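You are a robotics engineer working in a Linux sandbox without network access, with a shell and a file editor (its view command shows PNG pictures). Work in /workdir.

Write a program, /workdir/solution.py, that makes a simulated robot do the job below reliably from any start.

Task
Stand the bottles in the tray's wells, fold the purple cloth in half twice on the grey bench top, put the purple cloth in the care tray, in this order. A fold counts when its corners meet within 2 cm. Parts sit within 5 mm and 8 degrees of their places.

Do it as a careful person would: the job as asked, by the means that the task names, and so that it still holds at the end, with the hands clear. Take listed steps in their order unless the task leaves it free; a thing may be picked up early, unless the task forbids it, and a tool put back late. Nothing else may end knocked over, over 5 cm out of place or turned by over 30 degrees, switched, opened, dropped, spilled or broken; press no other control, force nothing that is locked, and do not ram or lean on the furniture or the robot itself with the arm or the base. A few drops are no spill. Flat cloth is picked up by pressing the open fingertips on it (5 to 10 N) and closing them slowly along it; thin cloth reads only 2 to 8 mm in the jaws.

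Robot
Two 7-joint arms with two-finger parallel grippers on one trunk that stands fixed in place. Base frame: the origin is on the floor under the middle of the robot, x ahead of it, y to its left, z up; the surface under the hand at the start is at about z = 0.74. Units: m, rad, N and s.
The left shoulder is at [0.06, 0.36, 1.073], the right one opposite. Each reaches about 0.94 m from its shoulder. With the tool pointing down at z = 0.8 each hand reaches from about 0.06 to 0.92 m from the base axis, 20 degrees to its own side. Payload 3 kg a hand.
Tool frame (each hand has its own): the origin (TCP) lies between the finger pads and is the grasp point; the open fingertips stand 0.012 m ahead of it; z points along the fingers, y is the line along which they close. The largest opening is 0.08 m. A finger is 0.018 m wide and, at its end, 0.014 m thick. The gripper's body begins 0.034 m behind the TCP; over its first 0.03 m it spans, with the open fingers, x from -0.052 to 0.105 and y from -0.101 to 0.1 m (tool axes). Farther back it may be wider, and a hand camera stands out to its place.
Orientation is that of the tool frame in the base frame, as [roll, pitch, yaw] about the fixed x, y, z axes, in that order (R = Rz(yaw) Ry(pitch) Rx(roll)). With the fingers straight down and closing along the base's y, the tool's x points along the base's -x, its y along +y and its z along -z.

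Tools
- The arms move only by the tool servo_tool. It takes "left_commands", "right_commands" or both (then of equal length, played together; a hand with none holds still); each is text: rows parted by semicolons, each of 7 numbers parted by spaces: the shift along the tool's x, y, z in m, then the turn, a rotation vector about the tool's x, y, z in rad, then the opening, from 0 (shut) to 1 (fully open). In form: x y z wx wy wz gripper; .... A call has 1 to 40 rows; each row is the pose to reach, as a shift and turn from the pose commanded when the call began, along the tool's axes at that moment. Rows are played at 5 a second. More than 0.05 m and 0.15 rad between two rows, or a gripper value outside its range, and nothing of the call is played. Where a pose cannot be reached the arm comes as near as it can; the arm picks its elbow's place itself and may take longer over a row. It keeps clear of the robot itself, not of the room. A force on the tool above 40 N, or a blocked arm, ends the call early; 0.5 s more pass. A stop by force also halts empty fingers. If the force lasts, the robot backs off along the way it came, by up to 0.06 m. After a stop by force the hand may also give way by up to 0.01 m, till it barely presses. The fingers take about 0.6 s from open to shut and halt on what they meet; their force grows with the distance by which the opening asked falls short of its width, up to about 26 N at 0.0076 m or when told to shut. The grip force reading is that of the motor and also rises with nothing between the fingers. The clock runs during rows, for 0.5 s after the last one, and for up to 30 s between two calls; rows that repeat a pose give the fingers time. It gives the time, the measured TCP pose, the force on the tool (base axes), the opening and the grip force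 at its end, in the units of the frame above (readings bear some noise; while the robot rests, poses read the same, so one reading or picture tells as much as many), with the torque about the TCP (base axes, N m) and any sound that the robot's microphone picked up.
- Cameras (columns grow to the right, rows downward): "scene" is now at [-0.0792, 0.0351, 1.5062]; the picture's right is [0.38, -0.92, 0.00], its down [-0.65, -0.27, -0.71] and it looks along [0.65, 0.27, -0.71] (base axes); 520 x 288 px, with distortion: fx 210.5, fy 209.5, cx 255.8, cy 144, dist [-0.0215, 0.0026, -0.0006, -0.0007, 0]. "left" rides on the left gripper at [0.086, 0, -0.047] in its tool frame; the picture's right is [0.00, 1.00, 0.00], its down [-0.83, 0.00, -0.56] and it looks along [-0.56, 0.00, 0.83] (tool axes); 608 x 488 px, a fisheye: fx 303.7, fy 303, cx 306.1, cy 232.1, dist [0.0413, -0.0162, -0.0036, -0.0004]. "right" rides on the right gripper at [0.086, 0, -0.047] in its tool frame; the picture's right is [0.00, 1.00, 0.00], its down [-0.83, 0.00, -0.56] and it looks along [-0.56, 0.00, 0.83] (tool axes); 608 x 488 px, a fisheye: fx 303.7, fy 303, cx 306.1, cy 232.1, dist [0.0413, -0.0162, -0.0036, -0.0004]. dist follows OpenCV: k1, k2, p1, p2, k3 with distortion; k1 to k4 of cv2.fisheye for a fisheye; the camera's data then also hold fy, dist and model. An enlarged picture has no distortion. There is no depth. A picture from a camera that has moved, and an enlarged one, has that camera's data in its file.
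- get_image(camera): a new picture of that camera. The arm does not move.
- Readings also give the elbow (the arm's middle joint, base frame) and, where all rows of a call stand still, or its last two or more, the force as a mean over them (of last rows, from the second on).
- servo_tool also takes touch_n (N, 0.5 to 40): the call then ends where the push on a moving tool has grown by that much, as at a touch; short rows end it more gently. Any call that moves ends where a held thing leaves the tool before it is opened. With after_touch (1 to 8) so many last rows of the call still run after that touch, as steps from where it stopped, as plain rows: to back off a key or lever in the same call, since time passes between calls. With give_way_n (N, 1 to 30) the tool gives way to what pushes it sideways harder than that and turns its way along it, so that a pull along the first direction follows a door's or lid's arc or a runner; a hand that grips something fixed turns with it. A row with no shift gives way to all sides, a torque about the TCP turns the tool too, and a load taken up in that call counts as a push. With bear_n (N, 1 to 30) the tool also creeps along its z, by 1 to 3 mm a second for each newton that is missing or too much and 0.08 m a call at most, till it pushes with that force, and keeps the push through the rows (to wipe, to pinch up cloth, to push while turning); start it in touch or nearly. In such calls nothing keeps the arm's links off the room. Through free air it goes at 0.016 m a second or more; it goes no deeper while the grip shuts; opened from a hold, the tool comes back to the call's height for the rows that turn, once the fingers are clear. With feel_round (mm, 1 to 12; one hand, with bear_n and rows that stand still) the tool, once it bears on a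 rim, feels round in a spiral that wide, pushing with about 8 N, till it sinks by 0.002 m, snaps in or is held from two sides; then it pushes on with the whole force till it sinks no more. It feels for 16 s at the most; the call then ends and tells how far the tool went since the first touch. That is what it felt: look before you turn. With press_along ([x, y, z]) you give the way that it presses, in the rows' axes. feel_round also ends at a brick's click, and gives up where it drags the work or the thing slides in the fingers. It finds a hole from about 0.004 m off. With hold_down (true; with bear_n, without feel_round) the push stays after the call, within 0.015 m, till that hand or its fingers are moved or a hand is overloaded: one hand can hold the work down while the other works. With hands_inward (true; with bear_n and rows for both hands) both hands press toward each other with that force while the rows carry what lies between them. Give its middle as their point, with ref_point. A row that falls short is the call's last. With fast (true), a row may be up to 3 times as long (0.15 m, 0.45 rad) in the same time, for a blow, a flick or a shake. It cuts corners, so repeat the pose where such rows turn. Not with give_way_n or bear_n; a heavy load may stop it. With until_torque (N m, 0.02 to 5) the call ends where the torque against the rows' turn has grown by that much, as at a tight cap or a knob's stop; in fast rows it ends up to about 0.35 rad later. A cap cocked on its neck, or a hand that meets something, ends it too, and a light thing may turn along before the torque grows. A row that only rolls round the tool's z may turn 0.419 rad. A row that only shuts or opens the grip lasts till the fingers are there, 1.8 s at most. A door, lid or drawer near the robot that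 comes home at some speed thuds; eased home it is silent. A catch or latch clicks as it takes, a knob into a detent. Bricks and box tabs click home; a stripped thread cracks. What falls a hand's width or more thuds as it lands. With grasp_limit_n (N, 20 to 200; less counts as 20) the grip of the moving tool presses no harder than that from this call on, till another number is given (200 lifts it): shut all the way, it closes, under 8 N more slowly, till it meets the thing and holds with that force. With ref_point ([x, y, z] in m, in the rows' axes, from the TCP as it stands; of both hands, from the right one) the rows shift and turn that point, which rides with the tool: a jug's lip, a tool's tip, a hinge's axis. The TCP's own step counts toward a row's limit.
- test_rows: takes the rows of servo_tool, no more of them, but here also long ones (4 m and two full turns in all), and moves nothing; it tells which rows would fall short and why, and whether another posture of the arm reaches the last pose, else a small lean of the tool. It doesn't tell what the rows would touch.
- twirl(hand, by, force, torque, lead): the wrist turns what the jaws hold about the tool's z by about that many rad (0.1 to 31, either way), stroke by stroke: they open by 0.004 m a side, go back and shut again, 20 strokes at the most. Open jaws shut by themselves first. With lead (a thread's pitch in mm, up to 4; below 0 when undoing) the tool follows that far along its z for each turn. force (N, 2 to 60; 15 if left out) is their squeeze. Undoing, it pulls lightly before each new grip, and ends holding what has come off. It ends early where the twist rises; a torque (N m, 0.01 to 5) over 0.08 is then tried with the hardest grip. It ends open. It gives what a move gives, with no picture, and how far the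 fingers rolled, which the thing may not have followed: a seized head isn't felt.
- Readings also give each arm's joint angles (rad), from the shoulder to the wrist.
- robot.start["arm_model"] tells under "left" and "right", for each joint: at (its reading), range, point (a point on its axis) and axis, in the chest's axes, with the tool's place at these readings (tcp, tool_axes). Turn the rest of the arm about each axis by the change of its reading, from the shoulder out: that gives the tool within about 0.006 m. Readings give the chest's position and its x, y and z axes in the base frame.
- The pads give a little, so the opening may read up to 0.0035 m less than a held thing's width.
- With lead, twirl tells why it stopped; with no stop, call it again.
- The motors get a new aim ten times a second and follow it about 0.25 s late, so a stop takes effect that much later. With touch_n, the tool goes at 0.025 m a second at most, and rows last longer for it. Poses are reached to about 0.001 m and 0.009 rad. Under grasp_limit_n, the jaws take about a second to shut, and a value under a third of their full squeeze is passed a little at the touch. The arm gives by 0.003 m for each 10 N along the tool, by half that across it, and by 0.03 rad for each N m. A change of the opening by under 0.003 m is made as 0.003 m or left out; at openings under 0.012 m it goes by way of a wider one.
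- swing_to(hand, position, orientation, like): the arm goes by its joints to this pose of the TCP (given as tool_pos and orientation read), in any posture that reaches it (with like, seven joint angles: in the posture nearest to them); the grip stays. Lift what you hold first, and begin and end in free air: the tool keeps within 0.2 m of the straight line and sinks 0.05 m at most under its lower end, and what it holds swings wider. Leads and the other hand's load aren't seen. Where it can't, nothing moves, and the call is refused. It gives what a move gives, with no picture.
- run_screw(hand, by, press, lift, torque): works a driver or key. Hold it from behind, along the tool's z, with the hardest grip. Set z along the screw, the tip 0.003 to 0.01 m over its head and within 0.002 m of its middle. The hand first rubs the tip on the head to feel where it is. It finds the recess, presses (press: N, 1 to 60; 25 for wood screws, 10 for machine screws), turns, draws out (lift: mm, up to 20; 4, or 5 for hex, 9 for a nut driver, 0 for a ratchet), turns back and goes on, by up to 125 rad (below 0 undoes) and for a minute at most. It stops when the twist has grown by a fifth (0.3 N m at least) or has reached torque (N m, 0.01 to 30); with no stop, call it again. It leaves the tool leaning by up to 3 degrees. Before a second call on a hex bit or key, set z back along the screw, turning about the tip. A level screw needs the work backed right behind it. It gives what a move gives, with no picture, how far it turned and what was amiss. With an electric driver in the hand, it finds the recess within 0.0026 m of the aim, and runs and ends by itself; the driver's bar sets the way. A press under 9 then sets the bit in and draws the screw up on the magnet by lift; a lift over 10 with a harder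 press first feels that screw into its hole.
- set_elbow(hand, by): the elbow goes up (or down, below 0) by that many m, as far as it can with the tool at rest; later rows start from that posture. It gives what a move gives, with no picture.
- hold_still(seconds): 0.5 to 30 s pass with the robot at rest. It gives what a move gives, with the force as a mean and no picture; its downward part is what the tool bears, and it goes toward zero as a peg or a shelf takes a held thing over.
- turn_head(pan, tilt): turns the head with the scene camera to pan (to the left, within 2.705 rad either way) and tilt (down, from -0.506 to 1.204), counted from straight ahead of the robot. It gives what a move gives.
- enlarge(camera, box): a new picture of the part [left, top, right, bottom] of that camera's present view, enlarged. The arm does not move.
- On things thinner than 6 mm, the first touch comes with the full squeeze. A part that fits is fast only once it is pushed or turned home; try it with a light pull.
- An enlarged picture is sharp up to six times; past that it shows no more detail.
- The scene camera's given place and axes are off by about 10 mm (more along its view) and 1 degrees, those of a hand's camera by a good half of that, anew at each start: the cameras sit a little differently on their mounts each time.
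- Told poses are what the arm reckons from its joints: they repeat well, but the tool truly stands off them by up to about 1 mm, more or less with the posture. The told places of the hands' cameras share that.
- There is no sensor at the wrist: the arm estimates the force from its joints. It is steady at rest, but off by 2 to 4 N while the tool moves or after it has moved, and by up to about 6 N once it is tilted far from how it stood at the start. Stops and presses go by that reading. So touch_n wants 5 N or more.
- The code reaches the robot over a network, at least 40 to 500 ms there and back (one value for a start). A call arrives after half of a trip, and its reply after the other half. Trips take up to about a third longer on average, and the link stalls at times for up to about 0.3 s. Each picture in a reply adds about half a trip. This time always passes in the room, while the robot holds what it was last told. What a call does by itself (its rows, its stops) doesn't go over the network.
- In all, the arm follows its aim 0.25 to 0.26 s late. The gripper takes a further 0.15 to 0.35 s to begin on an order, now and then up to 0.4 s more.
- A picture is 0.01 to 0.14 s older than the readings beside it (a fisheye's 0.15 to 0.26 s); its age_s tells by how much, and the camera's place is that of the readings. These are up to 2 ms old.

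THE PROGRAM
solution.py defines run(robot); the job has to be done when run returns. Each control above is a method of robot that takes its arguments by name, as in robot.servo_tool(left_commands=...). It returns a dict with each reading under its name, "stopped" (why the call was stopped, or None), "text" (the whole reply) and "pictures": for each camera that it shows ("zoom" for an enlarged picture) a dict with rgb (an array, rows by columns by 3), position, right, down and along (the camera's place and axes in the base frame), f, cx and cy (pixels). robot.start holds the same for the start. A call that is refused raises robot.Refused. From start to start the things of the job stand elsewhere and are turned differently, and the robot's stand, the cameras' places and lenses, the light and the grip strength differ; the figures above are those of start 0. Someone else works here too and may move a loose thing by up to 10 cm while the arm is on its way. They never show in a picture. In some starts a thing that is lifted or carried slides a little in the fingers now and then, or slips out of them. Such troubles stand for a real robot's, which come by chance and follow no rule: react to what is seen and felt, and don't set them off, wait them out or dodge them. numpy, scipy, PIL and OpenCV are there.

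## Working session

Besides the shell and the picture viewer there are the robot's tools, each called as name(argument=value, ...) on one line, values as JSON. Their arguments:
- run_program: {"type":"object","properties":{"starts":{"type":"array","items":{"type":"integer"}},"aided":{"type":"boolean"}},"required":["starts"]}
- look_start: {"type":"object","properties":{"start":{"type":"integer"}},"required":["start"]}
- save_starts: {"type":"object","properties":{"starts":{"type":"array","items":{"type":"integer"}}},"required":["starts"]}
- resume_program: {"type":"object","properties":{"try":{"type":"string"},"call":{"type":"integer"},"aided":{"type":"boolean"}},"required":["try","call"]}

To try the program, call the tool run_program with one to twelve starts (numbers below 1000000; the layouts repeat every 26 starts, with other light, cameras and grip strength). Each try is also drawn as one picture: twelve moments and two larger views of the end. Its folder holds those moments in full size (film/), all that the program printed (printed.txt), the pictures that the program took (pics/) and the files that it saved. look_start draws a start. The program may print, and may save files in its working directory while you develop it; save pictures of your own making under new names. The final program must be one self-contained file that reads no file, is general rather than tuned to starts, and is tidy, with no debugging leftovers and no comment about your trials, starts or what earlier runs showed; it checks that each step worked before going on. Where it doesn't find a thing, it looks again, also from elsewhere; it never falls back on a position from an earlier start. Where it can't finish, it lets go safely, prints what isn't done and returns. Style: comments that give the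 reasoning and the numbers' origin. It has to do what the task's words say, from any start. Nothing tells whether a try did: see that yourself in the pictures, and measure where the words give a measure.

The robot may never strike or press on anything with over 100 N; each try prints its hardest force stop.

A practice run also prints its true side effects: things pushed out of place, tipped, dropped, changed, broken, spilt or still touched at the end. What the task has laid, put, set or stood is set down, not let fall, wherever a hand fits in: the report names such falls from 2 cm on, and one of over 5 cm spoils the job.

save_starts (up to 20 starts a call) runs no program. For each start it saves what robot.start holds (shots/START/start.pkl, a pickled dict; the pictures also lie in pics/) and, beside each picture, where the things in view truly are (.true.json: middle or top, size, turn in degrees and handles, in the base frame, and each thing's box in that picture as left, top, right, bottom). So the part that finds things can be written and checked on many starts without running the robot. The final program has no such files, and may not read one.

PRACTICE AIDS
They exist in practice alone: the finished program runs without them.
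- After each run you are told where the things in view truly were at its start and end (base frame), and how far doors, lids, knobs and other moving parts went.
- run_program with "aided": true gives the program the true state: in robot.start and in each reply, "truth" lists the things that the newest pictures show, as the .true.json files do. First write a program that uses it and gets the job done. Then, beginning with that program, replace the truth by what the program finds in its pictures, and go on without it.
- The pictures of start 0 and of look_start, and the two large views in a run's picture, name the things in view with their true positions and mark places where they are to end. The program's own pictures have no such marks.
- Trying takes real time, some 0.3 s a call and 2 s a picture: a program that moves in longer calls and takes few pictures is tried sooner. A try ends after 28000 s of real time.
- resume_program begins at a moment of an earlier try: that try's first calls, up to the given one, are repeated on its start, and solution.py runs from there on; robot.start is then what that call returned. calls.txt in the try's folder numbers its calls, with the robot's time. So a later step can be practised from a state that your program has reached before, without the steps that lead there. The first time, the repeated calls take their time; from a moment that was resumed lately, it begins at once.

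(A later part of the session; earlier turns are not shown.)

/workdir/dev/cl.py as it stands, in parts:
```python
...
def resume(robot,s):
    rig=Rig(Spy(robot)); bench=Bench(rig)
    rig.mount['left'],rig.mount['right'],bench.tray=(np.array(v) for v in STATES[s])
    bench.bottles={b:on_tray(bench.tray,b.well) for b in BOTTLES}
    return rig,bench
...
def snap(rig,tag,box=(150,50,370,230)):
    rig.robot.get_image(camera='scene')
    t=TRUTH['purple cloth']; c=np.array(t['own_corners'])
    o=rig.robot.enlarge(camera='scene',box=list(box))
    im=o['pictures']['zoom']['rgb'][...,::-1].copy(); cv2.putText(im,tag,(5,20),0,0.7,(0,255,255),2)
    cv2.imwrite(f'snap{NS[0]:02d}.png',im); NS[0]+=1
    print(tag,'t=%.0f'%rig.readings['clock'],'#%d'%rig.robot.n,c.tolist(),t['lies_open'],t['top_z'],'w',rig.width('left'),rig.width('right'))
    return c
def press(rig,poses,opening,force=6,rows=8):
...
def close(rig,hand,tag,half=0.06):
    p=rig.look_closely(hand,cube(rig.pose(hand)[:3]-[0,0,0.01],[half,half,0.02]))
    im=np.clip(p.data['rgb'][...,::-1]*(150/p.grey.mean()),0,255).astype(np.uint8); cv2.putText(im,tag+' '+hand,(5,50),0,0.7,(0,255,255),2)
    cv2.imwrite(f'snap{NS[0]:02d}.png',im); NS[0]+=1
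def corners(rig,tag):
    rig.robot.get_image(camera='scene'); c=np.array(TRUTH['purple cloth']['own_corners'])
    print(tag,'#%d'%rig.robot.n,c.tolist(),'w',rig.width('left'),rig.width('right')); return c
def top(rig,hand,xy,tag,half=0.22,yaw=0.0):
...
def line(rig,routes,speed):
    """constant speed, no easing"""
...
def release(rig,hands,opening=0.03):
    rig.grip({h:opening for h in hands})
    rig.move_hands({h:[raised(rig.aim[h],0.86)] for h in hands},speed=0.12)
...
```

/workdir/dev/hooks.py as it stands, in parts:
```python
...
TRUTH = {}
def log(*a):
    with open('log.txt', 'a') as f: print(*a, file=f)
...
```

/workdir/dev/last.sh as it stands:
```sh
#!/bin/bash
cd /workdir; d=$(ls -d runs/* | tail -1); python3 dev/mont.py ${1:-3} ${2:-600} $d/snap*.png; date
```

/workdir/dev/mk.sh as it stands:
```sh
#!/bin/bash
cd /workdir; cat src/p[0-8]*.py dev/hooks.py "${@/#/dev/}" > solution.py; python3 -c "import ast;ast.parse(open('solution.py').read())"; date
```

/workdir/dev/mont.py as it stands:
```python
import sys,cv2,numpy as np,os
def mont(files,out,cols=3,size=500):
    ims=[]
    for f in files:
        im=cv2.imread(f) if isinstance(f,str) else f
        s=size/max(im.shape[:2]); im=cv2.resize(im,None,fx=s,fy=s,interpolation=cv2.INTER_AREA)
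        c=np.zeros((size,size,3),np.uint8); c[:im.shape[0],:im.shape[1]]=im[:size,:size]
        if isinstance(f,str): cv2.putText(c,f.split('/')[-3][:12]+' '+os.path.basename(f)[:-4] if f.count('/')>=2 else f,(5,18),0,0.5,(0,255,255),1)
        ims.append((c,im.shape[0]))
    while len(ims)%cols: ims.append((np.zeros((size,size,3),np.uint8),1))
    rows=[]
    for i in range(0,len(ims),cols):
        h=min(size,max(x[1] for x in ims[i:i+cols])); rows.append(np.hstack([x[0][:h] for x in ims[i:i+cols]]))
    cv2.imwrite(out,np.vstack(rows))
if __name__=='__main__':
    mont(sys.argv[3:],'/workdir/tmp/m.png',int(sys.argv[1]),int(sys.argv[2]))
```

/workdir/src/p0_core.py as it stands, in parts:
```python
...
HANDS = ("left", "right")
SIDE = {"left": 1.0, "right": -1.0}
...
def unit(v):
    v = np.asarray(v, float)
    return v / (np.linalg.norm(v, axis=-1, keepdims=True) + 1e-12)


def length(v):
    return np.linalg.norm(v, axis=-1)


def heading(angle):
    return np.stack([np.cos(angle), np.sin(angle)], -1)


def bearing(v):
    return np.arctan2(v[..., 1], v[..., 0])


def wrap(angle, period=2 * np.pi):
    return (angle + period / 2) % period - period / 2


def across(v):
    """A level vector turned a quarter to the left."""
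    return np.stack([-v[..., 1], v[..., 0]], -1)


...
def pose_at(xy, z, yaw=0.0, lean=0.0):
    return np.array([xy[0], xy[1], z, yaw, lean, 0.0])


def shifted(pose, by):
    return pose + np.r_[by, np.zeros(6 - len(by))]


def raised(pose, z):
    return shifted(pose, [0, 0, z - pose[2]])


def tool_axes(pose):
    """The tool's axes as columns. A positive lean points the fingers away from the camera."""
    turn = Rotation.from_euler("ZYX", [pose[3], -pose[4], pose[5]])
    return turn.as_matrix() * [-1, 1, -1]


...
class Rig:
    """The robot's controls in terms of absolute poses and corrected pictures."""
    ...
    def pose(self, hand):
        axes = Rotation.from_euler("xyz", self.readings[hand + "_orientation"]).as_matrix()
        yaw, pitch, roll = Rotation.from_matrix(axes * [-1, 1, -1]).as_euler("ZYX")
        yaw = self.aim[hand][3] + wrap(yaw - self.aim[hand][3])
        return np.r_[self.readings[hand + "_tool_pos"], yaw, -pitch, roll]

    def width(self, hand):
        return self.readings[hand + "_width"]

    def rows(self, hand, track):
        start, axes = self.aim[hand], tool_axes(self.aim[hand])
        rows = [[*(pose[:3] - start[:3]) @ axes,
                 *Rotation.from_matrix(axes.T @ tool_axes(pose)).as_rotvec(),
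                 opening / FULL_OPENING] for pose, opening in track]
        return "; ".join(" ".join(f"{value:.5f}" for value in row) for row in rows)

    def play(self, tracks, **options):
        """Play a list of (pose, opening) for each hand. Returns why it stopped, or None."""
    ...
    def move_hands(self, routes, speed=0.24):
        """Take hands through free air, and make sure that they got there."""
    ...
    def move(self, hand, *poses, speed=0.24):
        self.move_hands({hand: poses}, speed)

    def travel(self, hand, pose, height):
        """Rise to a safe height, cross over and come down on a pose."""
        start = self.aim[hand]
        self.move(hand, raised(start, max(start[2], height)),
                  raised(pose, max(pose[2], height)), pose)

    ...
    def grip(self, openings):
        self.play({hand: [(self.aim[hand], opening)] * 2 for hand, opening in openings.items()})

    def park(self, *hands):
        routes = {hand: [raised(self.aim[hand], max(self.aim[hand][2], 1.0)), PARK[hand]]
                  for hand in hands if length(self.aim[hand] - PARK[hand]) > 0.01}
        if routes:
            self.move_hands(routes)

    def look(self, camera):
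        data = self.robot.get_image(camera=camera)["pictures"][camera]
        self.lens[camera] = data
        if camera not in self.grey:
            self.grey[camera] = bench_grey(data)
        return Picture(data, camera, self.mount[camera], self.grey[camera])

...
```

View /workdir/tmp/m.png

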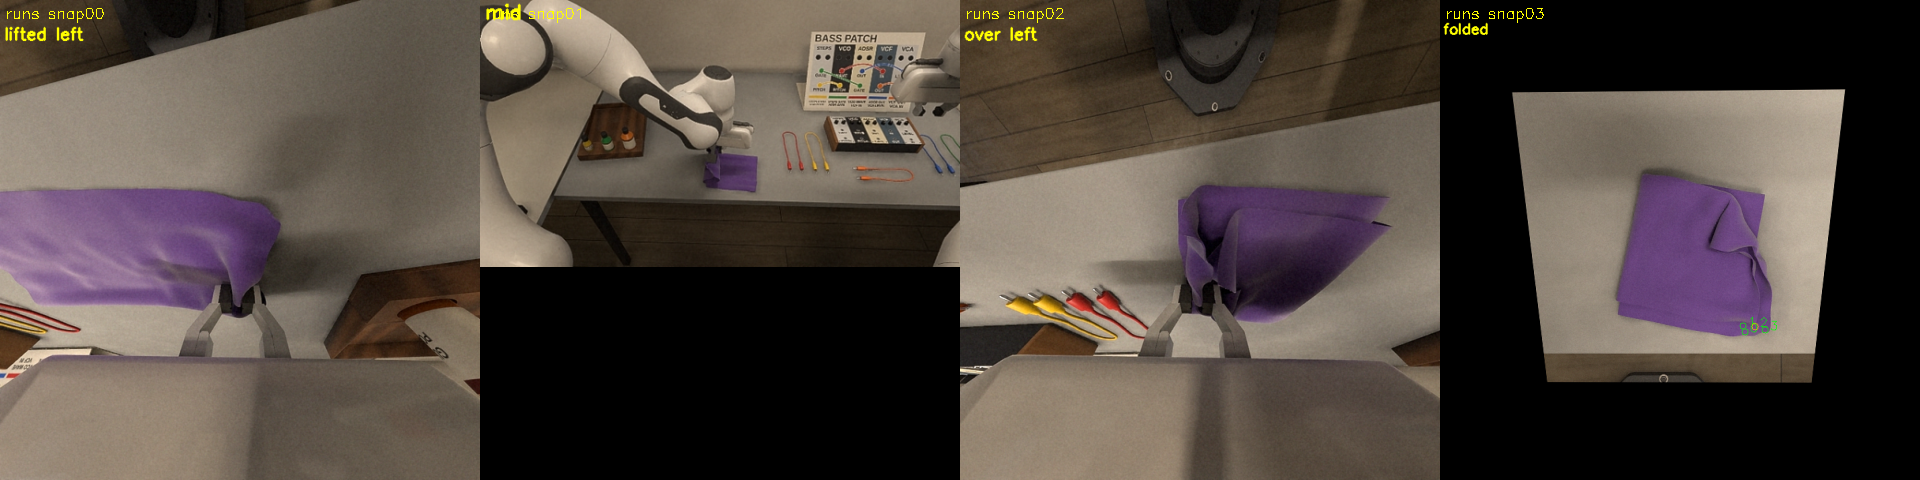

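```bash
cd /workdir && cat > dev/e7.py <<'E'
def run(robot):
    rig=Rig(robot)
    def poses(c,th,s,lean,z):
        d=heading(np.pi/2+th)
        return {'left':pose_at(c+d*s/2,z,-np.pi/2+th,lean),'right':pose_at(c-d*s/2,z,np.pi/2+th,lean)}
    rig.move_hands({h:[p] for h,p in poses(np.array([0.5,0.0]),0,0.5,0,1.0).items()})
    shown=0
    for c in ([0.53,0.14],[0.53,-0.13],[0.70,0.03]):
      for lean in (0,0.3):
        out=[]
        for th in np.radians([-90,-70,-45,-20,0,20,45,70,90]):
            best=None
            for s in (0.26,0.2,0.16,0.13,0.11,0.09):
                way=[poses(np.array(c),th*u,0.5+(s-0.5)*v,lean,0.76 if v==1 else 0.9) for u,v in ((0.5,0.3),(1,0.5),(1,1))]
                t=robot.test_rows(**{h+'_commands':rig.rows(h,[(w[h],0.03) for w in way]) for h in HANDS})['text']
                if 'every row is in reach' in t and 'short' not in t: best=s
                else:
                    if shown<3: print(c,th,s,t[:500]); shown+=1
                    break
            out.append(best)
        print(c,lean,out)
E
dev/mk.sh e7.py
```

```text
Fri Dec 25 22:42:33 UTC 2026
```

run_program(starts=[1], aided=true)

```text
start 1: the program ran to its end; ended at 81 s after 216 calls; force stops 0; side effects: none; picture: runs/019_start1/film.png
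truly, at the start (base frame, m): care tray middle [0.689, 0.408, 0.755], turned 97.0 degrees; polish bottle middle [0.607, -0.142, 0.795], turned 56.0 degrees; cleaner bottle middle [0.737, -0.103, 0.789], turned 100.0 degrees; oil bottle middle [0.544, 0.225, 0.783], turned 33.0 degrees; purple cloth middle [0.702, 0.105, 0.758], its own corners [[0.623, 0.108, 0.741], [0.658, 0.025, 0.744], [0.735, 0.132, 0.77], [0.624, 0.167, 0.741]], 24% lying open; grey bench top top [0.749, -0.467, 0.74], turned -90.0 degrees; tray top [0.717, 0.412, 0.745], turned 97.0 degrees; red plug middle [0.531, -0.225, 0.746], turned -90.0 degrees; red lead middle [0.631, -0.245, 0.743]; red plug middle [0.531, -0.265, 0.746], turned -90.0 degrees; yellow plug middle [0.531, -0.31, 0.746], turned -90.0 degrees; yellow lead middle [0.63, -0.33, 0.743]; yellow plug middle [0.531, -0.35, 0.746], turned -90.0 degrees; tape tray middle [0.27, 0.624, 0.757], turned 0.0 degrees; orange plug middle [0.53, -0.461, 0.746], turned -180.0 degrees; orange plug middle [0.49, -0.461, 0.746], turned 180.0 degrees
truly, at the end (base frame, m): care tray middle [0.689, 0.408, 0.755], turned 97.0 degrees; polish bottle middle [0.607, -0.142, 0.795], turned 56.0 degrees; cleaner bottle middle [0.737, -0.103, 0.789], turned 100.0 degrees; oil bottle middle [0.544, 0.225, 0.783], turned 33.0 degrees; purple cloth middle [0.702, 0.105, 0.758], its own corners [[0.623, 0.108, 0.741], [0.658, 0.025, 0.744], [0.735, 0.132, 0.77], [0.624, 0.167, 0.741]], 24% lying open; grey bench top top [0.749, -0.467, 0.74], turned -90.0 degrees; tray top [0.717, 0.412, 0.745], turned 97.0 degrees; red plug middle [0.531, -0.265, 0.746], turned -90.0 degrees; red plug middle [0.531, -0.225, 0.746], turned -90.0 degrees; yellow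 plug middle [0.531, -0.31, 0.746], turned -90.0 degrees; yellow plug middle [0.531, -0.35, 0.746], turned -90.0 degrees; red lead middle [0.631, -0.245, 0.743]; yellow lead middle [0.63, -0.33, 0.743]; orange plug middle [0.49, -0.461, 0.746], turned 180.0 degrees; orange plug middle [0.53, -0.461, 0.746], turned -180.0 degrees; orange lead middle [0.51, -0.56, 0.743]
[0.53, 0.14] -1.5707963267948966 0.16 left hand would fall short: row 3 (row 3: the arm would meet the other arm; short by 0.031 m and 0.0 rad; another posture of the arm reaches the last pose)
right hand would fall short: row 3 (row 3: the arm would meet the other arm; short by 0.02 m and 0.0 rad; another posture of the arm reaches the last pose)
[0.53, 0.14] -1.2217304763960306 0.13 left hand would fall short: row 3 (row 3: the arm would meet the other arm; short by 0.01 m and 0.0 rad; another posture of the arm reaches the last pose)
right hand would fall short: row 3 (row 3: the arm would meet the other arm; short by 0.02 m and 0.0 rad; another posture of the arm reaches the last pose)
[0.53, 0.14] 0.0 0.09 right hand would fall short: row 3 (row 3: the arm would meet the other arm; short by 0.009 m and 0.0 rad; another posture of the arm reaches the last pose)
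[0.53, 0.14] 0 [0.2, 0.16, 0.09, 0.09, 0.11, 0.11, 0.11, 0.2, None]
[0.53, 0.14] 0.3 [0.09, 0.09, 0.09, 0.09, 0.09, 0.09, 0.09, None, None]
[0.53, -0.13] 0 [None, 0.13, 0.11, 0.09, 0.09, 0.13, 0.2, 0.26, 0.26]
[0.53, -0.13] 0.3 [None, None, 0.11, 0.09, 0.09, 0.09, 0.09, 0.09, 0.09]
[0.7, 0.03] 0 [None, None, 0.13, 0.13, 0.13, 0.11, None, None, None]
[0.7, 0.03] 0.3 [None, None, None, 0.09, 0.09, 0.09, None, None, None]
```

```bash
cd /workdir && cat > dev/e7.py <<'E'
import re
def run(robot):
    rig=Rig(robot)
    def poses(c,th,s,lean,z):
        d=heading(np.pi/2+th)
        return {'left':pose_at(c+d*s/2,z,-np.pi/2+th,lean),'right':pose_at(c-d*s/2,z,np.pi/2+th,lean)}
    rig.move_hands({h:[p] for h,p in poses(np.array([0.5,0.0]),0,0.3,0,1.0).items()})
    for c in ([0.53,0.16],[0.53,0.0],[0.53,-0.13],[0.60,0.16],[0.60,-0.13]):
      for lean in (0.15,0.3):
        out=[]
        for th in np.radians([-105,-90,-75,75,90,105]):
            best=None
            for s in (0.13,0.11,0.09):
                c0=np.array([0.5,0.0]); c=np.array(c)
                way=[poses(c0,th/2,0.26,lean,0.85),poses(c0,th,0.26,lean,0.85),poses(c0,th,s+0.03,lean,0.85),poses(c,th,s,lean,0.85),poses(c,th,s,lean,0.76)]
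                t=robot.test_rows(**{h+'_commands':rig.rows(h,[(w[h],0.03) for w in way]) for h in HANDS})['text']
                if 'short' not in t: best=s
                else:
                    if best is None: best=''.join(f'{m[0][0]}{m[1]}{m[2][:12]}|{m[3]}' for m in re.findall(r'(\w+) hand would fall short: [^(]*\(row (\d): (?:the arm would )?([^;]*); short by ([\d.]+)',t)[:1])
                    break
            out.append(best)
        print(c,lean,out)
E
dev/mk.sh e7.py
```

```text
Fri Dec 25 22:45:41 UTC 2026
```

run_program(starts=[1], aided=true)

```text
start 1: the program ran to its end; ended at 45 s after 117 calls; force stops 0; side effects: none; picture: runs/020_start1/film.png
truly, at the start (base frame, m): care tray middle [0.689, 0.408, 0.755], turned 97.0 degrees; polish bottle middle [0.607, -0.142, 0.795], turned 56.0 degrees; cleaner bottle middle [0.737, -0.103, 0.789], turned 100.0 degrees; oil bottle middle [0.544, 0.225, 0.783], turned 33.0 degrees; purple cloth middle [0.702, 0.105, 0.758], its own corners [[0.623, 0.108, 0.741], [0.658, 0.025, 0.744], [0.735, 0.132, 0.77], [0.624, 0.167, 0.741]], 24% lying open; grey bench top top [0.749, -0.467, 0.74], turned -90.0 degrees; tray top [0.717, 0.412, 0.745], turned 97.0 degrees; red plug middle [0.531, -0.225, 0.746], turned -90.0 degrees; red lead middle [0.631, -0.245, 0.743]; red plug middle [0.531, -0.265, 0.746], turned -90.0 degrees; yellow plug middle [0.531, -0.31, 0.746], turned -90.0 degrees; yellow lead middle [0.63, -0.33, 0.743]; yellow plug middle [0.531, -0.35, 0.746], turned -90.0 degrees; tape tray middle [0.27, 0.624, 0.757], turned 0.0 degrees; orange plug middle [0.53, -0.461, 0.746], turned -180.0 degrees; orange plug middle [0.49, -0.461, 0.746], turned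 180.0 degrees
truly, at the end (base frame, m): care tray middle [0.689, 0.408, 0.755], turned 97.0 degrees; polish bottle middle [0.607, -0.142, 0.795], turned 56.0 degrees; cleaner bottle middle [0.737, -0.103, 0.789], turned 100.0 degrees; oil bottle middle [0.544, 0.225, 0.783], turned 33.0 degrees; purple cloth middle [0.702, 0.105, 0.758], its own corners [[0.623, 0.108, 0.741], [0.658, 0.025, 0.744], [0.735, 0.132, 0.77], [0.624, 0.167, 0.741]], 24% lying open; grey bench top top [0.749, -0.467, 0.74], turned -90.0 degrees; tray top [0.717, 0.412, 0.745], turned 97.0 degrees; red plug middle [0.531, -0.225, 0.746], turned -90.0 degrees; red plug middle [0.531, -0.265, 0.746], turned -90.0 degrees; yellow plug middle [0.531, -0.31, 0.746], turned -90.0 degrees; red lead middle [0.631, -0.245, 0.743]; yellow plug middle [0.531, -0.35, 0.746], turned -90.0 degrees; yellow lead middle [0.63, -0.33, 0.743]; orange plug middle [0.49, -0.461, 0.746], turned 180.0 degrees; orange plug middle [0.53, -0.461, 0.746], turned -180.0 degrees
[0.53 0.16] 0.15 [0.11, 'l5meet the oth|0.063', 0.13, 'l4meet the oth|0.093', 'r4meet the oth|0.024', 'l3meet the oth|0.011']
[0.53 0.16] 0.3 [0.09, 0.09, 0.09, 0.09, 0.09, 'r4meet the oth|0.015']
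[0.53 0.  ] 0.15 [0.13, 'r4meet the oth|0.044', 0.11, 'l4meet the oth|0.038', 'l4meet the oth|0.047', 'l3meet the oth|0.011']
[0.53 0.  ] 0.3 [0.09, 0.09, 0.09, 0.09, 0.09, 0.11]
[ 0.53 -0.13] 0.15 ['l4meet the oth|0.033', 'l4meet the oth|0.018', 0.11, 'l4meet the oth|0.109', 'l4meet the oth|0.133', 'l3meet the oth|0.011']
[ 0.53 -0.13] 0.3 [0.09, 0.09, 0.09, 0.09, 0.09, 0.09]
[0.6  0.16] 0.15 [0.13, 'l5meet the oth|0.053', 'l5meet the oth|0.063', 'r5meet the oth|0.058', 'l4meet the oth|0.117', 'l3meet the oth|0.006']
[0.6  0.16] 0.3 [0.09, 0.09, 0.09, 'r4the arm is s|0.018', 'r4the arm is s|0.044', 'l4meet the oth|0.091']
[ 0.6  -0.13] 0.15 ['l4meet the oth|0.048', 'l4meet the oth|0.03', 0.13, 'l4meet the oth|0.126', 'l4meet the oth|0.067', 'l3meet the oth|0.011']
[ 0.6  -0.13] 0.3 ['l4meet the oth|0.057', 'l4the arm is s|0.024', 'l5the arm is s|0.034', 0.09, 0.09, 0.09]
```

```bash
cd /workdir && cat >> dev/cl.py <<'E'
def pair(v):
    x,y,z,th,s,lean,tilt=v
    d=heading(np.pi/2+th)
    return {h:np.array([*(np.array([x,y])+SIDE[h]*d*s/2),z,th-SIDE[h]*np.pi/2,lean,SIDE[h]*tilt]) for h in HANDS}
def pair_of(L,R,z,lean=0,tilt=0):
    return np.array([*(L+R)/2,z,wrap(bearing(L-R)-np.pi/2),length(L-R),lean,tilt])
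def pair_route(*vs,n=6):
    ps=[pair(vs[0])]+[pair(np.array(a)+(np.array(b)-np.array(a))*u) for a,b in zip(vs,vs[1:]) for u in np.arange(1,n+1)/n]
    return {h:[p[h] for p in ps] for h in HANDS}
def vz(v,z): v=np.array(v,float); v[2]=z; return v
E
cat > dev/e6.py <<'E'
def run(robot):
    rig,bench=resume(robot,1)
    for h in HANDS: rig.look(h)
    c=corners(rig,'start')[:,:2]
    src={'right':np.array([0.472,0.163]),'left':np.array([0.60,0.157])}; dst={'right':np.array([0.428,-0.115]),'left':np.array([0.566,-0.143])}
    d=unit(src['left']-src['right']); n=unit(sum(dst.values())-sum(src.values()))
    op=0.03; lean=0.3
    P=pair_of(*[src[h]-SIDE[h]*0.013*d+(op/2-0.004)*n for h in HANDS],0.79,lean)
    rig.opening.update({h:op for h in HANDS})
    print(P)
    rig.move_hands({h:[raised(rig.aim[h],1.0),p] for h,p in pair([0.5,0,0.9,0,0.3,lean,0]).items()})
    line(rig,pair_route([0.5,0,0.9,0,0.3,lean,0],[0.5,0,0.88,P[3],0.22,lean,0],vz(P,0.88),P,n=3),0.2)
    snap(rig,'ready'); print(rig.pose('left')-pair(P)['left'],rig.pose('right')-pair(P)['right'])
    press(rig,pair(P),op)
    rig.move_hands({h:[raised(rig.aim[h],0.775)] for h in HANDS},speed=0.1)
    for h in HANDS: close(rig,h,'lifted')
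    corners(rig,'lifted')
    d=unit(dst['left']-dst['right'])
    E=pair_of(*[dst[h]-SIDE[h]*0.018*d-0.026*n for h in HANDS],0.77,lean)
    line(rig,pair_route(*[vz(P+u*(E-P),z) for u,z in ((0.25,0.82),(0.5,0.85),(0.75,0.82),(1,0.77))],n=1),0.12)
    for h in HANDS: close(rig,h,'over')
    corners(rig,'over'); print(E,rig.pose('left')-pair(E)['left'],rig.pose('right')-pair(E)['right'])
    release(rig,HANDS,0.03)
    line(rig,pair_route(vz(E,0.88),[0.5,0,0.88,E[3],0.22,lean,0],[0.5,0,0.9,0,0.3,lean,0],n=3),0.2)
    rig.park('right')
    c=top(rig,'left',[0.52,-0.04],'folded',0.14)
E
dev/mk.sh cl.py e6.py
```

```text
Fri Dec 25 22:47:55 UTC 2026
```

resume_program(try="runs/016_start1", call=182, aided=true)

```text
start 1: the program ran to its end; ended at 429 s after 27 calls; force stops 0; side effects: none; picture: runs/021_start1/film.png
truly, at the start (base frame, m): care tray middle [0.689, 0.408, 0.755], turned 97.0 degrees; polish bottle middle [0.607, -0.142, 0.795], turned 56.0 degrees; cleaner bottle middle [0.737, -0.103, 0.789], turned 100.0 degrees; oil bottle middle [0.544, 0.225, 0.783], turned 33.0 degrees; purple cloth middle [0.702, 0.105, 0.758], its own corners [[0.623, 0.108, 0.741], [0.658, 0.025, 0.744], [0.735, 0.132, 0.77], [0.624, 0.167, 0.741]], 24% lying open; grey bench top top [0.749, -0.467, 0.74], turned -90.0 degrees; tray top [0.717, 0.412, 0.745], turned 97.0 degrees; red plug middle [0.531, -0.225, 0.746], turned -90.0 degrees; red lead middle [0.631, -0.245, 0.743]; red plug middle [0.531, -0.265, 0.746], turned -90.0 degrees; yellow plug middle [0.531, -0.31, 0.746], turned -90.0 degrees; yellow lead middle [0.63, -0.33, 0.743]; yellow plug middle [0.531, -0.35, 0.746], turned -90.0 degrees; tape tray middle [0.27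, 0.624, 0.757], turned 0.0 degrees; orange plug middle [0.53, -0.461, 0.746], turned -180.0 degrees; orange plug middle [0.49, -0.461, 0.746], turned 180.0 degrees
truly, at the end (base frame, m): care tray middle [0.689, 0.408, 0.755], turned 97.0 degrees; polish bottle middle [0.589, 0.327, 0.8], turned 49.0 degrees; cleaner bottle middle [0.579, 0.399, 0.794], turned 70.0 degrees; oil bottle middle [0.572, 0.467, 0.788], turned -8.0 degrees; purple cloth middle [0.506, -0.058, 0.745], its own corners [[0.421, -0.115, 0.744], [0.429, -0.11, 0.744], [0.492, -0.023, 0.756], [0.422, -0.113, 0.745]], 27% lying open; tray top [0.717, 0.412, 0.745], turned 97.0 degrees; orange plug middle [0.49, -0.461, 0.746], turned 180.0 degrees; orange plug middle [0.53, -0.461, 0.746], turned -180.0 degrees; yellow plug middle [0.531, -0.35, 0.746], turned -90.0 degrees; orange lead middle [0.51, -0.56, 0.743]; red plug middle [0.531, -0.225, 0.746], turned -90.0 degrees; yellow plug middle [0.531, -0.31, 0.746], turned -90.0 degrees; red plug middle [0.531, -0.265, 0.746], turned -90.0 degrees; red lead middle [0.631, -0.245, 0.743]; modular synthesizer middle [0.67, -0.535, 0.772], turned -90.0 degrees; yellow lead middle [0.63, -0.33, 0.743]
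start #3 [[0.425, -0.116, 0.745], [0.432, -0.114, 0.745], [0.47, 0.167, 0.752], [0.474, 0.16, 0.765]] w 0.0298 0.03
[ 0.5345  0.1491  0.79   -1.6176  0.1021  0.3     0.    ]
ready t=386 #7 [[0.425, -0.116, 0.745], [0.432, -0.114, 0.745], [0.47, 0.167, 0.752], [0.474, 0.16, 0.765]] 0.49 0.766 w 0.0298 0.03
[ 0.0008 -0.      0.0007 -0.0032 -0.003  -0.0004] [ 0.0001  0.0001 -0.0007 -0.0038  0.004  -0.0016]
lifted #16 [[0.429, -0.104, 0.746], [0.436, -0.102, 0.746], [0.477, 0.172, 0.75], [0.478, 0.151, 0.767]] w 0.0029 0.0019
over #20 [[0.421, -0.116, 0.744], [0.43, -0.11, 0.744], [0.49, -0.022, 0.757], [0.441, -0.09, 0.767]] w 0.0029 0.0019
[ 0.5005 -0.1032  0.77   -1.771   0.1048  0.3     0.    ] [-0.0009 -0.      0.0013 -0.0018 -0.009  -0.0016] [-0.001   0.0007  0.0003 -0.0024  0.007   0.0036]
folded #27 [[0.421, -0.115, 0.744], [0.429, -0.11, 0.744], [0.492, -0.023, 0.756], [0.422, -0.113, 0.745]] 0.27 0.766
```

```bash
/workdir/dev/last.sh 3 520
```

```text
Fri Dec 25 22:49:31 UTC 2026
```

View /workdir/tmp/m.png

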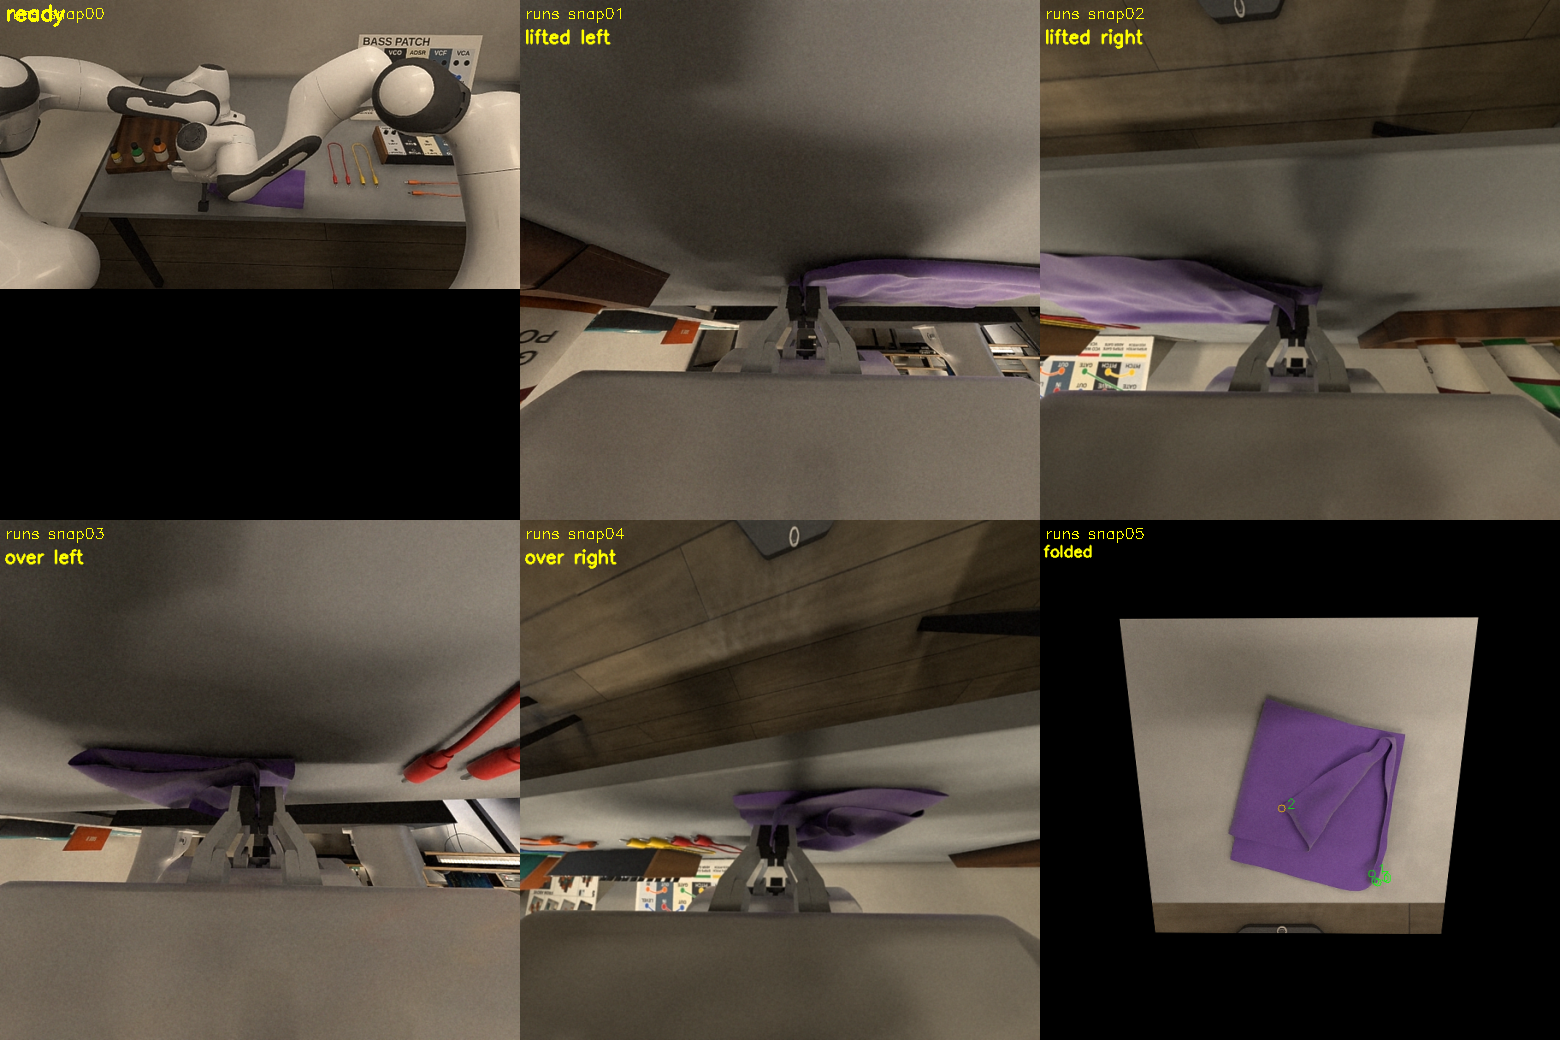

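```bash
cd /workdir && for r in 017 021; do grep "touch_n\|bear_n" runs/${r}_start1/log.txt | cut -c1-200; done; grep -A22 "^touch" runs/021_start1/log.txt | head -0; python3 - <<'E'
import cv2
im=cv2.imread('/workdir/runs/016_start1/snap00.png')[260:440,270:450]
im2=cv2.imread('/workdir/runs/017_start1/snap00.png')[300:480,210:390]
im3=cv2.imread('/workdir/runs/021_start1/snap02.png')[280:460,210:390]
cv2.imwrite('/workdir/tmp/m.png',cv2.resize(cv2.hconcat([im,im2,im3]),None,fx=3,fy=3,interpolation=cv2.INTER_CUBIC))
E
```

```text
  #6 t=384.0 l p=[0.5353, 0.1449, 0.754] F=[0.4, 1.0, -0.4] w=0.0396 {'touch_n': 5} stopped in row 7 (left hand): the force on the tool changed by as much as was asked; the c 
  #7 t=390.1 l p=[0.5359, 0.1443, 0.7535] F=[-1.3, -1.1, 8.3] w=0.0089 {'bear_n': 6}  
  #9 t=390.8 l p=[0.5869, 0.1467, 0.7562] F=[0.3, 1.2, 1.2] w=0.0298 {'touch_n': 5} stopped in row 6 (left hand): the force on the tool changed by as much as was asked; the c 
  #10 t=392.8 r p=[0.484, 0.1518, 0.7563] F=[0.0, -0.9, 0.6] w=0.03 {'touch_n': 5} stopped in row 6 (right hand): the force on the tool changed by as much as was asked; the  
  #11 t=399.1 l p=[0.5866, 0.1462, 0.7562] F=[-0.3, 1.9, 8.1] w=0.0077 {'bear_n': 6}  
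  #11 t=399.1 r p=[0.4853, 0.1519, 0.7559] F=[-0.5, -1.2, 5.1] w=0.0019 {'bear_n': 6}  
```

View /workdir/tmp/m.png

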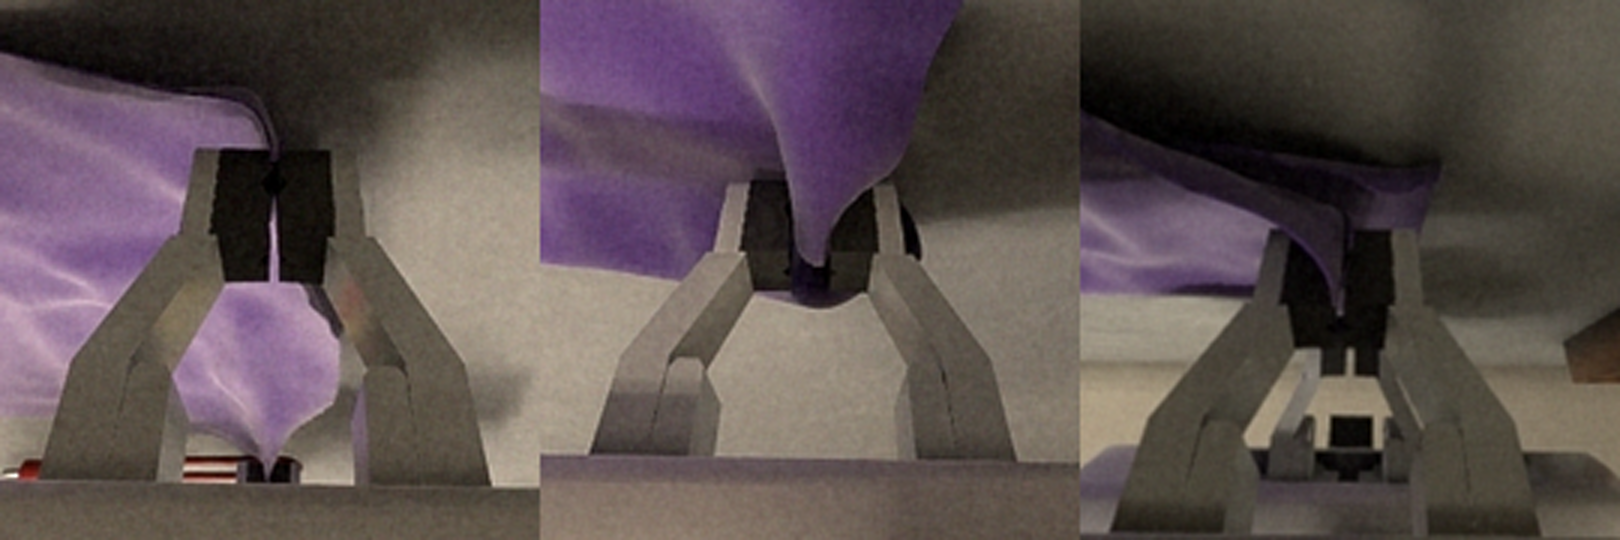

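```bash
cd /workdir && cat >> dev/cl.py <<'E'
def pinch2(rig,h,P,op,force=6,slide=None,rows=8,end=0.0):
    rig.opening[h]=op
    rig.travel(h,raised(P,0.764),0.80)
    rig.play({h:[(raised(P,z),op) for z in np.arange(0.760,0.7504,-0.0015)]},touch_n=5)
    a=rig.aim[h]; s=np.zeros(2) if slide is None else slide
    r=rig.play({h:[(shifted(a,s*(op-o)/2),o) for o in np.r_[op,np.linspace(op,end,rows),end]]},bear_n=force)
    if r: log('bear',r)
    rig.grip({h:end})
def truec(rig):
    rig.robot.get_image(camera='scene'); return np.array(TRUTH['purple cloth']['own_corners'])
E
cat > dev/e6.py <<'E'
def run(robot):
    rig,bench=resume(robot,1)
    for h in HANDS: rig.look(h)
    rig.park('left')
    V=[dict(op=0.03,cl=0.026),dict(op=0.04,cl=0.025,roll=0.06,scoop=1),dict(op=0.04,cl=0.036),dict(op=0.03,cl=0.038),dict(op=0.03,cl=0.026,force=10),dict(op=0.04,cl=0.025,scoop=1)]
    for h,(a,b),o in (('left',(2,3),1),('right',(1,0),2)):
      for v in V:
        c=truec(rig); n=unit(c[o,:2]-c[a,:2]); d=across(n); d*=np.sign(d[0])
        base=c[a,:2]; base=base+max(0,(c[b,:2]-base)@n)*n+max(0,(c[b,:2]-base)@d)*d
        yaw=bearing(d); op=v['op']
        P=pose_at(base+0.014*d+(v['cl']-op/2)*n,0.8,yaw)
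        if 'roll' in v:
            P[5]=v['roll']
            if (tool_axes(P)[:2,1]@n)*tool_axes(P)[2,1]<0: P[5]*=-1
        pinch2(rig,h,P,op,v.get('force',6),n if 'scoop' in v else None)
        z=rig.aim[h][2]
        rig.move(h,shifted(rig.aim[h],[*(0.012*n),0.045]),speed=0.1)
        c1=truec(rig); w=rig.width(h); p=rig.pose(h)[:3]
        close(rig,h,str(v),0.04)
        rig.move(h,raised(shifted(rig.aim[h],-0.016*n),0.758),speed=0.1)
        release(rig,[h],0.03); c2=truec(rig)
        f=lambda x:np.round(1000*np.array([x[:2]@n,x[:2]@d,x[2]])).astype(int)
        print(h,v,'before',f(c[b]-c[a]),'held',f(c1[a]-p),f(c1[b]-p),'w',w,'after',f(c2[b]-c2[a]),f(c2[a]-c[a]))
      rig.park(h)
E
dev/mk.sh cl.py e6.py
```

```text
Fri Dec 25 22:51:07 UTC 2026
```

resume_program(try="runs/016_start1", call=182, aided=true)

```text
start 1: the program ran to its end; ended at 658 s after 149 calls; force stops 0; side effects: none; picture: runs/022_start1/film.png
truly, at the start (base frame, m): care tray middle [0.689, 0.408, 0.755], turned 97.0 degrees; polish bottle middle [0.607, -0.142, 0.795], turned 56.0 degrees; cleaner bottle middle [0.737, -0.103, 0.789], turned 100.0 degrees; oil bottle middle [0.544, 0.225, 0.783], turned 33.0 degrees; purple cloth middle [0.702, 0.105, 0.758], its own corners [[0.623, 0.108, 0.741], [0.658, 0.025, 0.744], [0.735, 0.132, 0.77], [0.624, 0.167, 0.741]], 24% lying open; grey bench top top [0.749, -0.467, 0.74], turned -90.0 degrees; tray top [0.717, 0.412, 0.745], turned 97.0 degrees; red plug middle [0.531, -0.225, 0.746], turned -90.0 degrees; red lead middle [0.631, -0.245, 0.743]; red plug middle [0.531, -0.265, 0.746], turned -90.0 degrees; yellow plug middle [0.531, -0.31, 0.746], turned -90.0 degrees; yellow lead middle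 [0.63, -0.33, 0.743]; yellow plug middle [0.531, -0.35, 0.746], turned -90.0 degrees; tape tray middle [0.27, 0.624, 0.757], turned 0.0 degrees; orange plug middle [0.53, -0.461, 0.746], turned -180.0 degrees; orange plug middle [0.49, -0.461, 0.746], turned 180.0 degrees
truly, at the end (base frame, m): care tray middle [0.689, 0.408, 0.755], turned 97.0 degrees; polish bottle middle [0.589, 0.327, 0.8], turned 49.0 degrees; cleaner bottle middle [0.579, 0.399, 0.794], turned 70.0 degrees; oil bottle middle [0.572, 0.467, 0.788], turned -8.0 degrees; purple cloth middle [0.479, 0.033, 0.745], its own corners [[0.387, -0.071, 0.741], [0.432, -0.078, 0.741], [0.427, 0.175, 0.745], [0.438, 0.142, 0.749]], 45% lying open; tray top [0.717, 0.412, 0.745], turned 97.0 degrees; orange plug middle [0.49, -0.461, 0.746], turned 180.0 degrees; orange plug middle [0.53, -0.461, 0.746], turned -180.0 degrees; yellow plug middle [0.531, -0.35, 0.746], turned -90.0 degrees; orange lead middle [0.51, -0.56, 0.743]; yellow plug middle [0.531, -0.31, 0.746], turned -90.0 degrees; red plug middle [0.531, -0.265, 0.746], turned -90.0 degrees; tape tray middle [0.27, 0.624, 0.757], turned 0.0 degrees; modular synthesizer middle [0.67, -0.535, 0.772], turned -90.0 degrees; yellow lead middle [0.63, -0.33, 0.743]; red plug middle [0.531, -0.225, 0.746], turned -90.0 degrees
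left {'op': 0.03, 'cl': 0.026} before [ 6  5 13] held [-32 -27 -49] [-11 -24  -3] w 0.0019 after [13  4 14] [-10  -9  -6]
left {'op': 0.04, 'cl': 0.025, 'roll': 0.06, 'scoop': 1} before [13  3 14] held [-22 -20 -49] [-11 -15  -4] w 0.0024 after [-6 11  8] [23 -9  1]
left {'op': 0.04, 'cl': 0.036} before [-6 12  8] held [ -1 -22  -2] [ -9 -14   2] w 0.0031 after [-5  7 11] [-6  1  4]
left {'op': 0.03, 'cl': 0.038} before [-5  7 11] held [ -8 -25 -23] [-12 -17 -10] w 0.0029 after [ 2  9 11] [ -8  -8 -10]
left {'op': 0.03, 'cl': 0.026, 'force': 10} before [ 2  9 11] held [-45 -27 -50] [-13 -10 -11] w 0.0084 after [19 15  9] [-28  -3   3]
left {'op': 0.04, 'cl': 0.025, 'scoop': 1} before [19 15  9] held [-55 -29 -51] [ -9 -14  -1] w 0.0024 after [31 18  6] [-2  0  1]
right {'op': 0.03, 'cl': 0.026} before [ 24 -32 -11] held [-47 -16 -51] [-12 -43  -9] w 0.0019 after [ 20 -24  -7] [-3 -5  0]
right {'op': 0.04, 'cl': 0.025, 'roll': 0.06, 'scoop': 1} before [ 20 -24  -7] held [ -7 -16 -19] [ 21 -20   8] w 0.0031 after [ 13 -27  -3] [8 0 6]
right {'op': 0.04, 'cl': 0.036} before [ 13 -27  -3] held [-10 -13 -27] [-12 -30   5] w 0.0034 after [  8 -22   0] [-9 -2 -4]
right {'op': 0.03, 'cl': 0.038} before [  8 -22   0] held [ -9 -15 -31] [  8 -31  10] w 0.0031 after [ 17 -27  -1] [-1 -2  0]
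right {'op': 0.03, 'cl': 0.026, 'force': 10} before [ 17 -26  -1] held [-12 -12 -29] [  2 -35   1] w 0.0026 after [ 18 -29  -5] [-9  2 -1]
right {'op': 0.04, 'cl': 0.025, 'scoop': 1} before [ 19 -28  -5] held [-10  -9 -34] [ -4 -39   1] w 0.0031 after [  5 -45   0] [15 18 -6]
```

```bash
/workdir/dev/last.sh 6 320
```

```text
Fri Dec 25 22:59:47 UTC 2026
```

View /workdir/tmp/m.png

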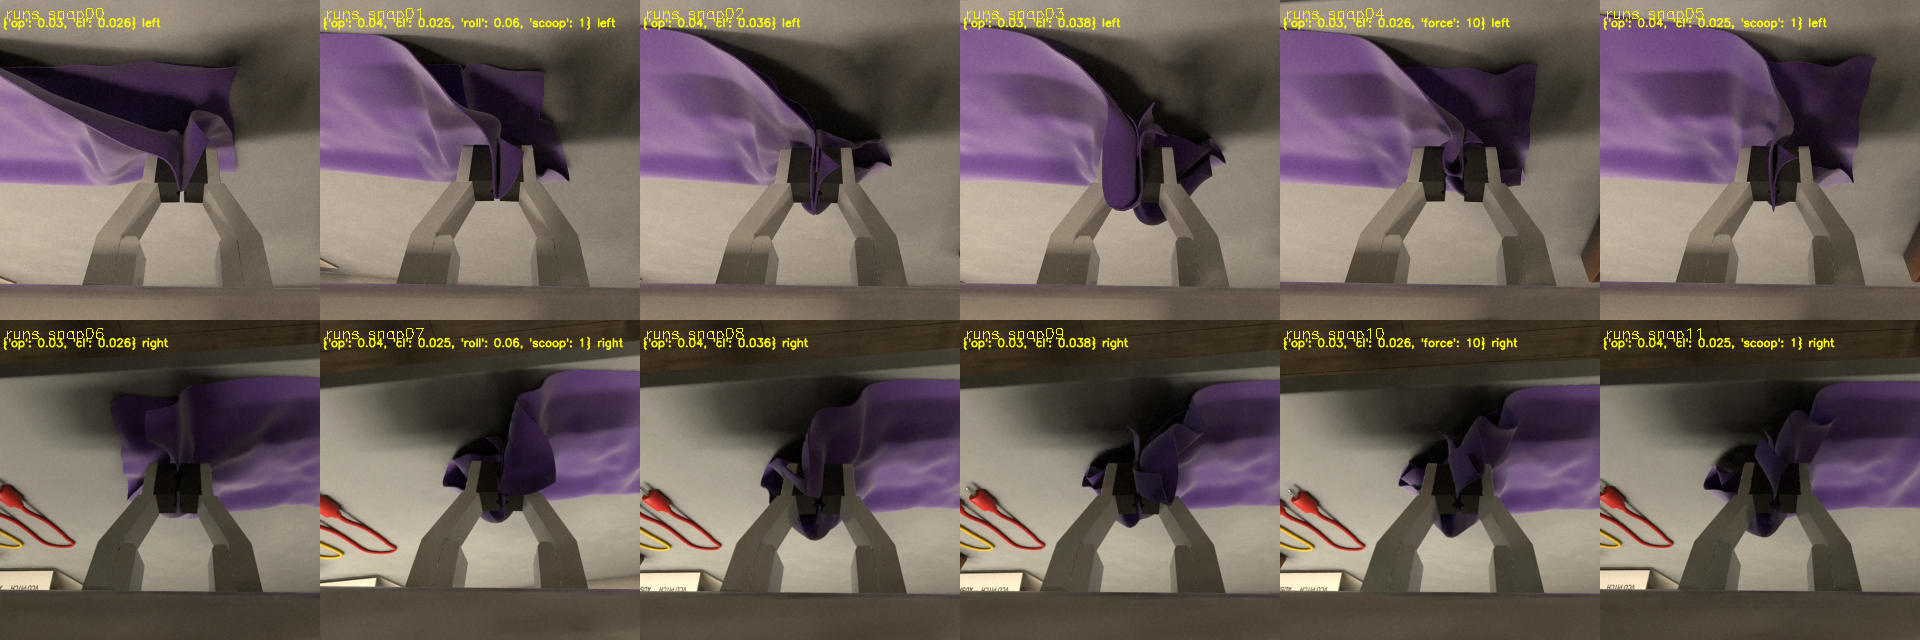

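```bash
cd /workdir && cat > dev/e6.py <<'E'
def run(robot):
    rig,bench=resume(robot,1)
    for h in HANDS: rig.look(h)
    rig.park('left')
    # iron the kink
    rig.opening['right']=0.0
    P=pose_at([0.482,0.152],0.8,0.0)
    rig.travel('right',raised(P,0.77),0.9)
    rig.play({'right':[(raised(P,z),0) for z in np.arange(0.768,0.7504,-0.0015)]},touch_n=5)
    rig.move('right',raised(rig.aim['right'],0.8))
    c=corners(rig,'ironed')[:,:2]
    src={'right':c[2],'left':np.array([0.60,0.157])}; dst={'right':np.array([0.428,-0.115]),'left':np.array([0.566,-0.143])}
    d=unit(src['left']-src['right']); n=across(d)*-1
    op={'right':0.04,'left':0.03}; lean=0.3
    P=pair_of(*[src[h]-SIDE[h]*0.014*d+(op[h]/2-0.004)*n for h in HANDS],0.79,lean)
    Q=pair(P); yaw=bearing(d); Q['right'][3]=yaw; Q['left'][3]=yaw-np.pi
    q=Q['right'].copy(); q[4]=0
    pinch2(rig,'right',q,op['right'])
    rig.move('right',raised(rig.aim['right'],0.765),raised(Q['right'],0.765)+[0,0,0,0,0.05,0],speed=0.1)
    close(rig,'right','pinched')
    rig.opening['left']=op['left']
    rig.move('left',pose_at([0.62,0.25],1.0,-np.pi,0.3),shifted(raised(Q['left'],0.80),0.04*d))
    pinch2(rig,'left',Q['left'],op['left'])
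    rig.move_hands({h:[raised(Q[h],0.785)] for h in HANDS},speed=0.1)
    for h in HANDS: close(rig,h,'lifted')
    corners(rig,'lifted')
    d=unit(dst['left']-dst['right']); n=-across(d)
    E=pair_of(*[dst[h]-SIDE[h]*0.019*d-(op[h]-0.008)*n for h in HANDS],0.766,lean)
    line(rig,pair_route(*[vz(P+u*(E-P),z) for u,z in ((0.25,0.82),(0.5,0.85),(0.75,0.82),(1,0.766))],n=1),0.12)
    for h in HANDS: close(rig,h,'over')
    corners(rig,'over')
    rig.grip({h:0.04 for h in HANDS})
    for h in HANDS: close(rig,h,'open')
    corners(rig,'open')
    E2=E+np.r_[0.05*n,0.004,0,0,0,0]
    line(rig,pair_route(E2,vz(E2,0.88),n=1),0.08)
    corners(rig,'wiped')
    line(rig,pair_route([0.5,0,0.88,E[3],0.22,lean,0],[0.5,0,0.9,0,0.3,lean,0],n=3),0.2)
    rig.park('right')
    c=top(rig,'left',[0.52,-0.04],'folded',0.14)
E
dev/mk.sh cl.py e6.py
```

```text
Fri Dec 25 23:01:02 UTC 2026
```

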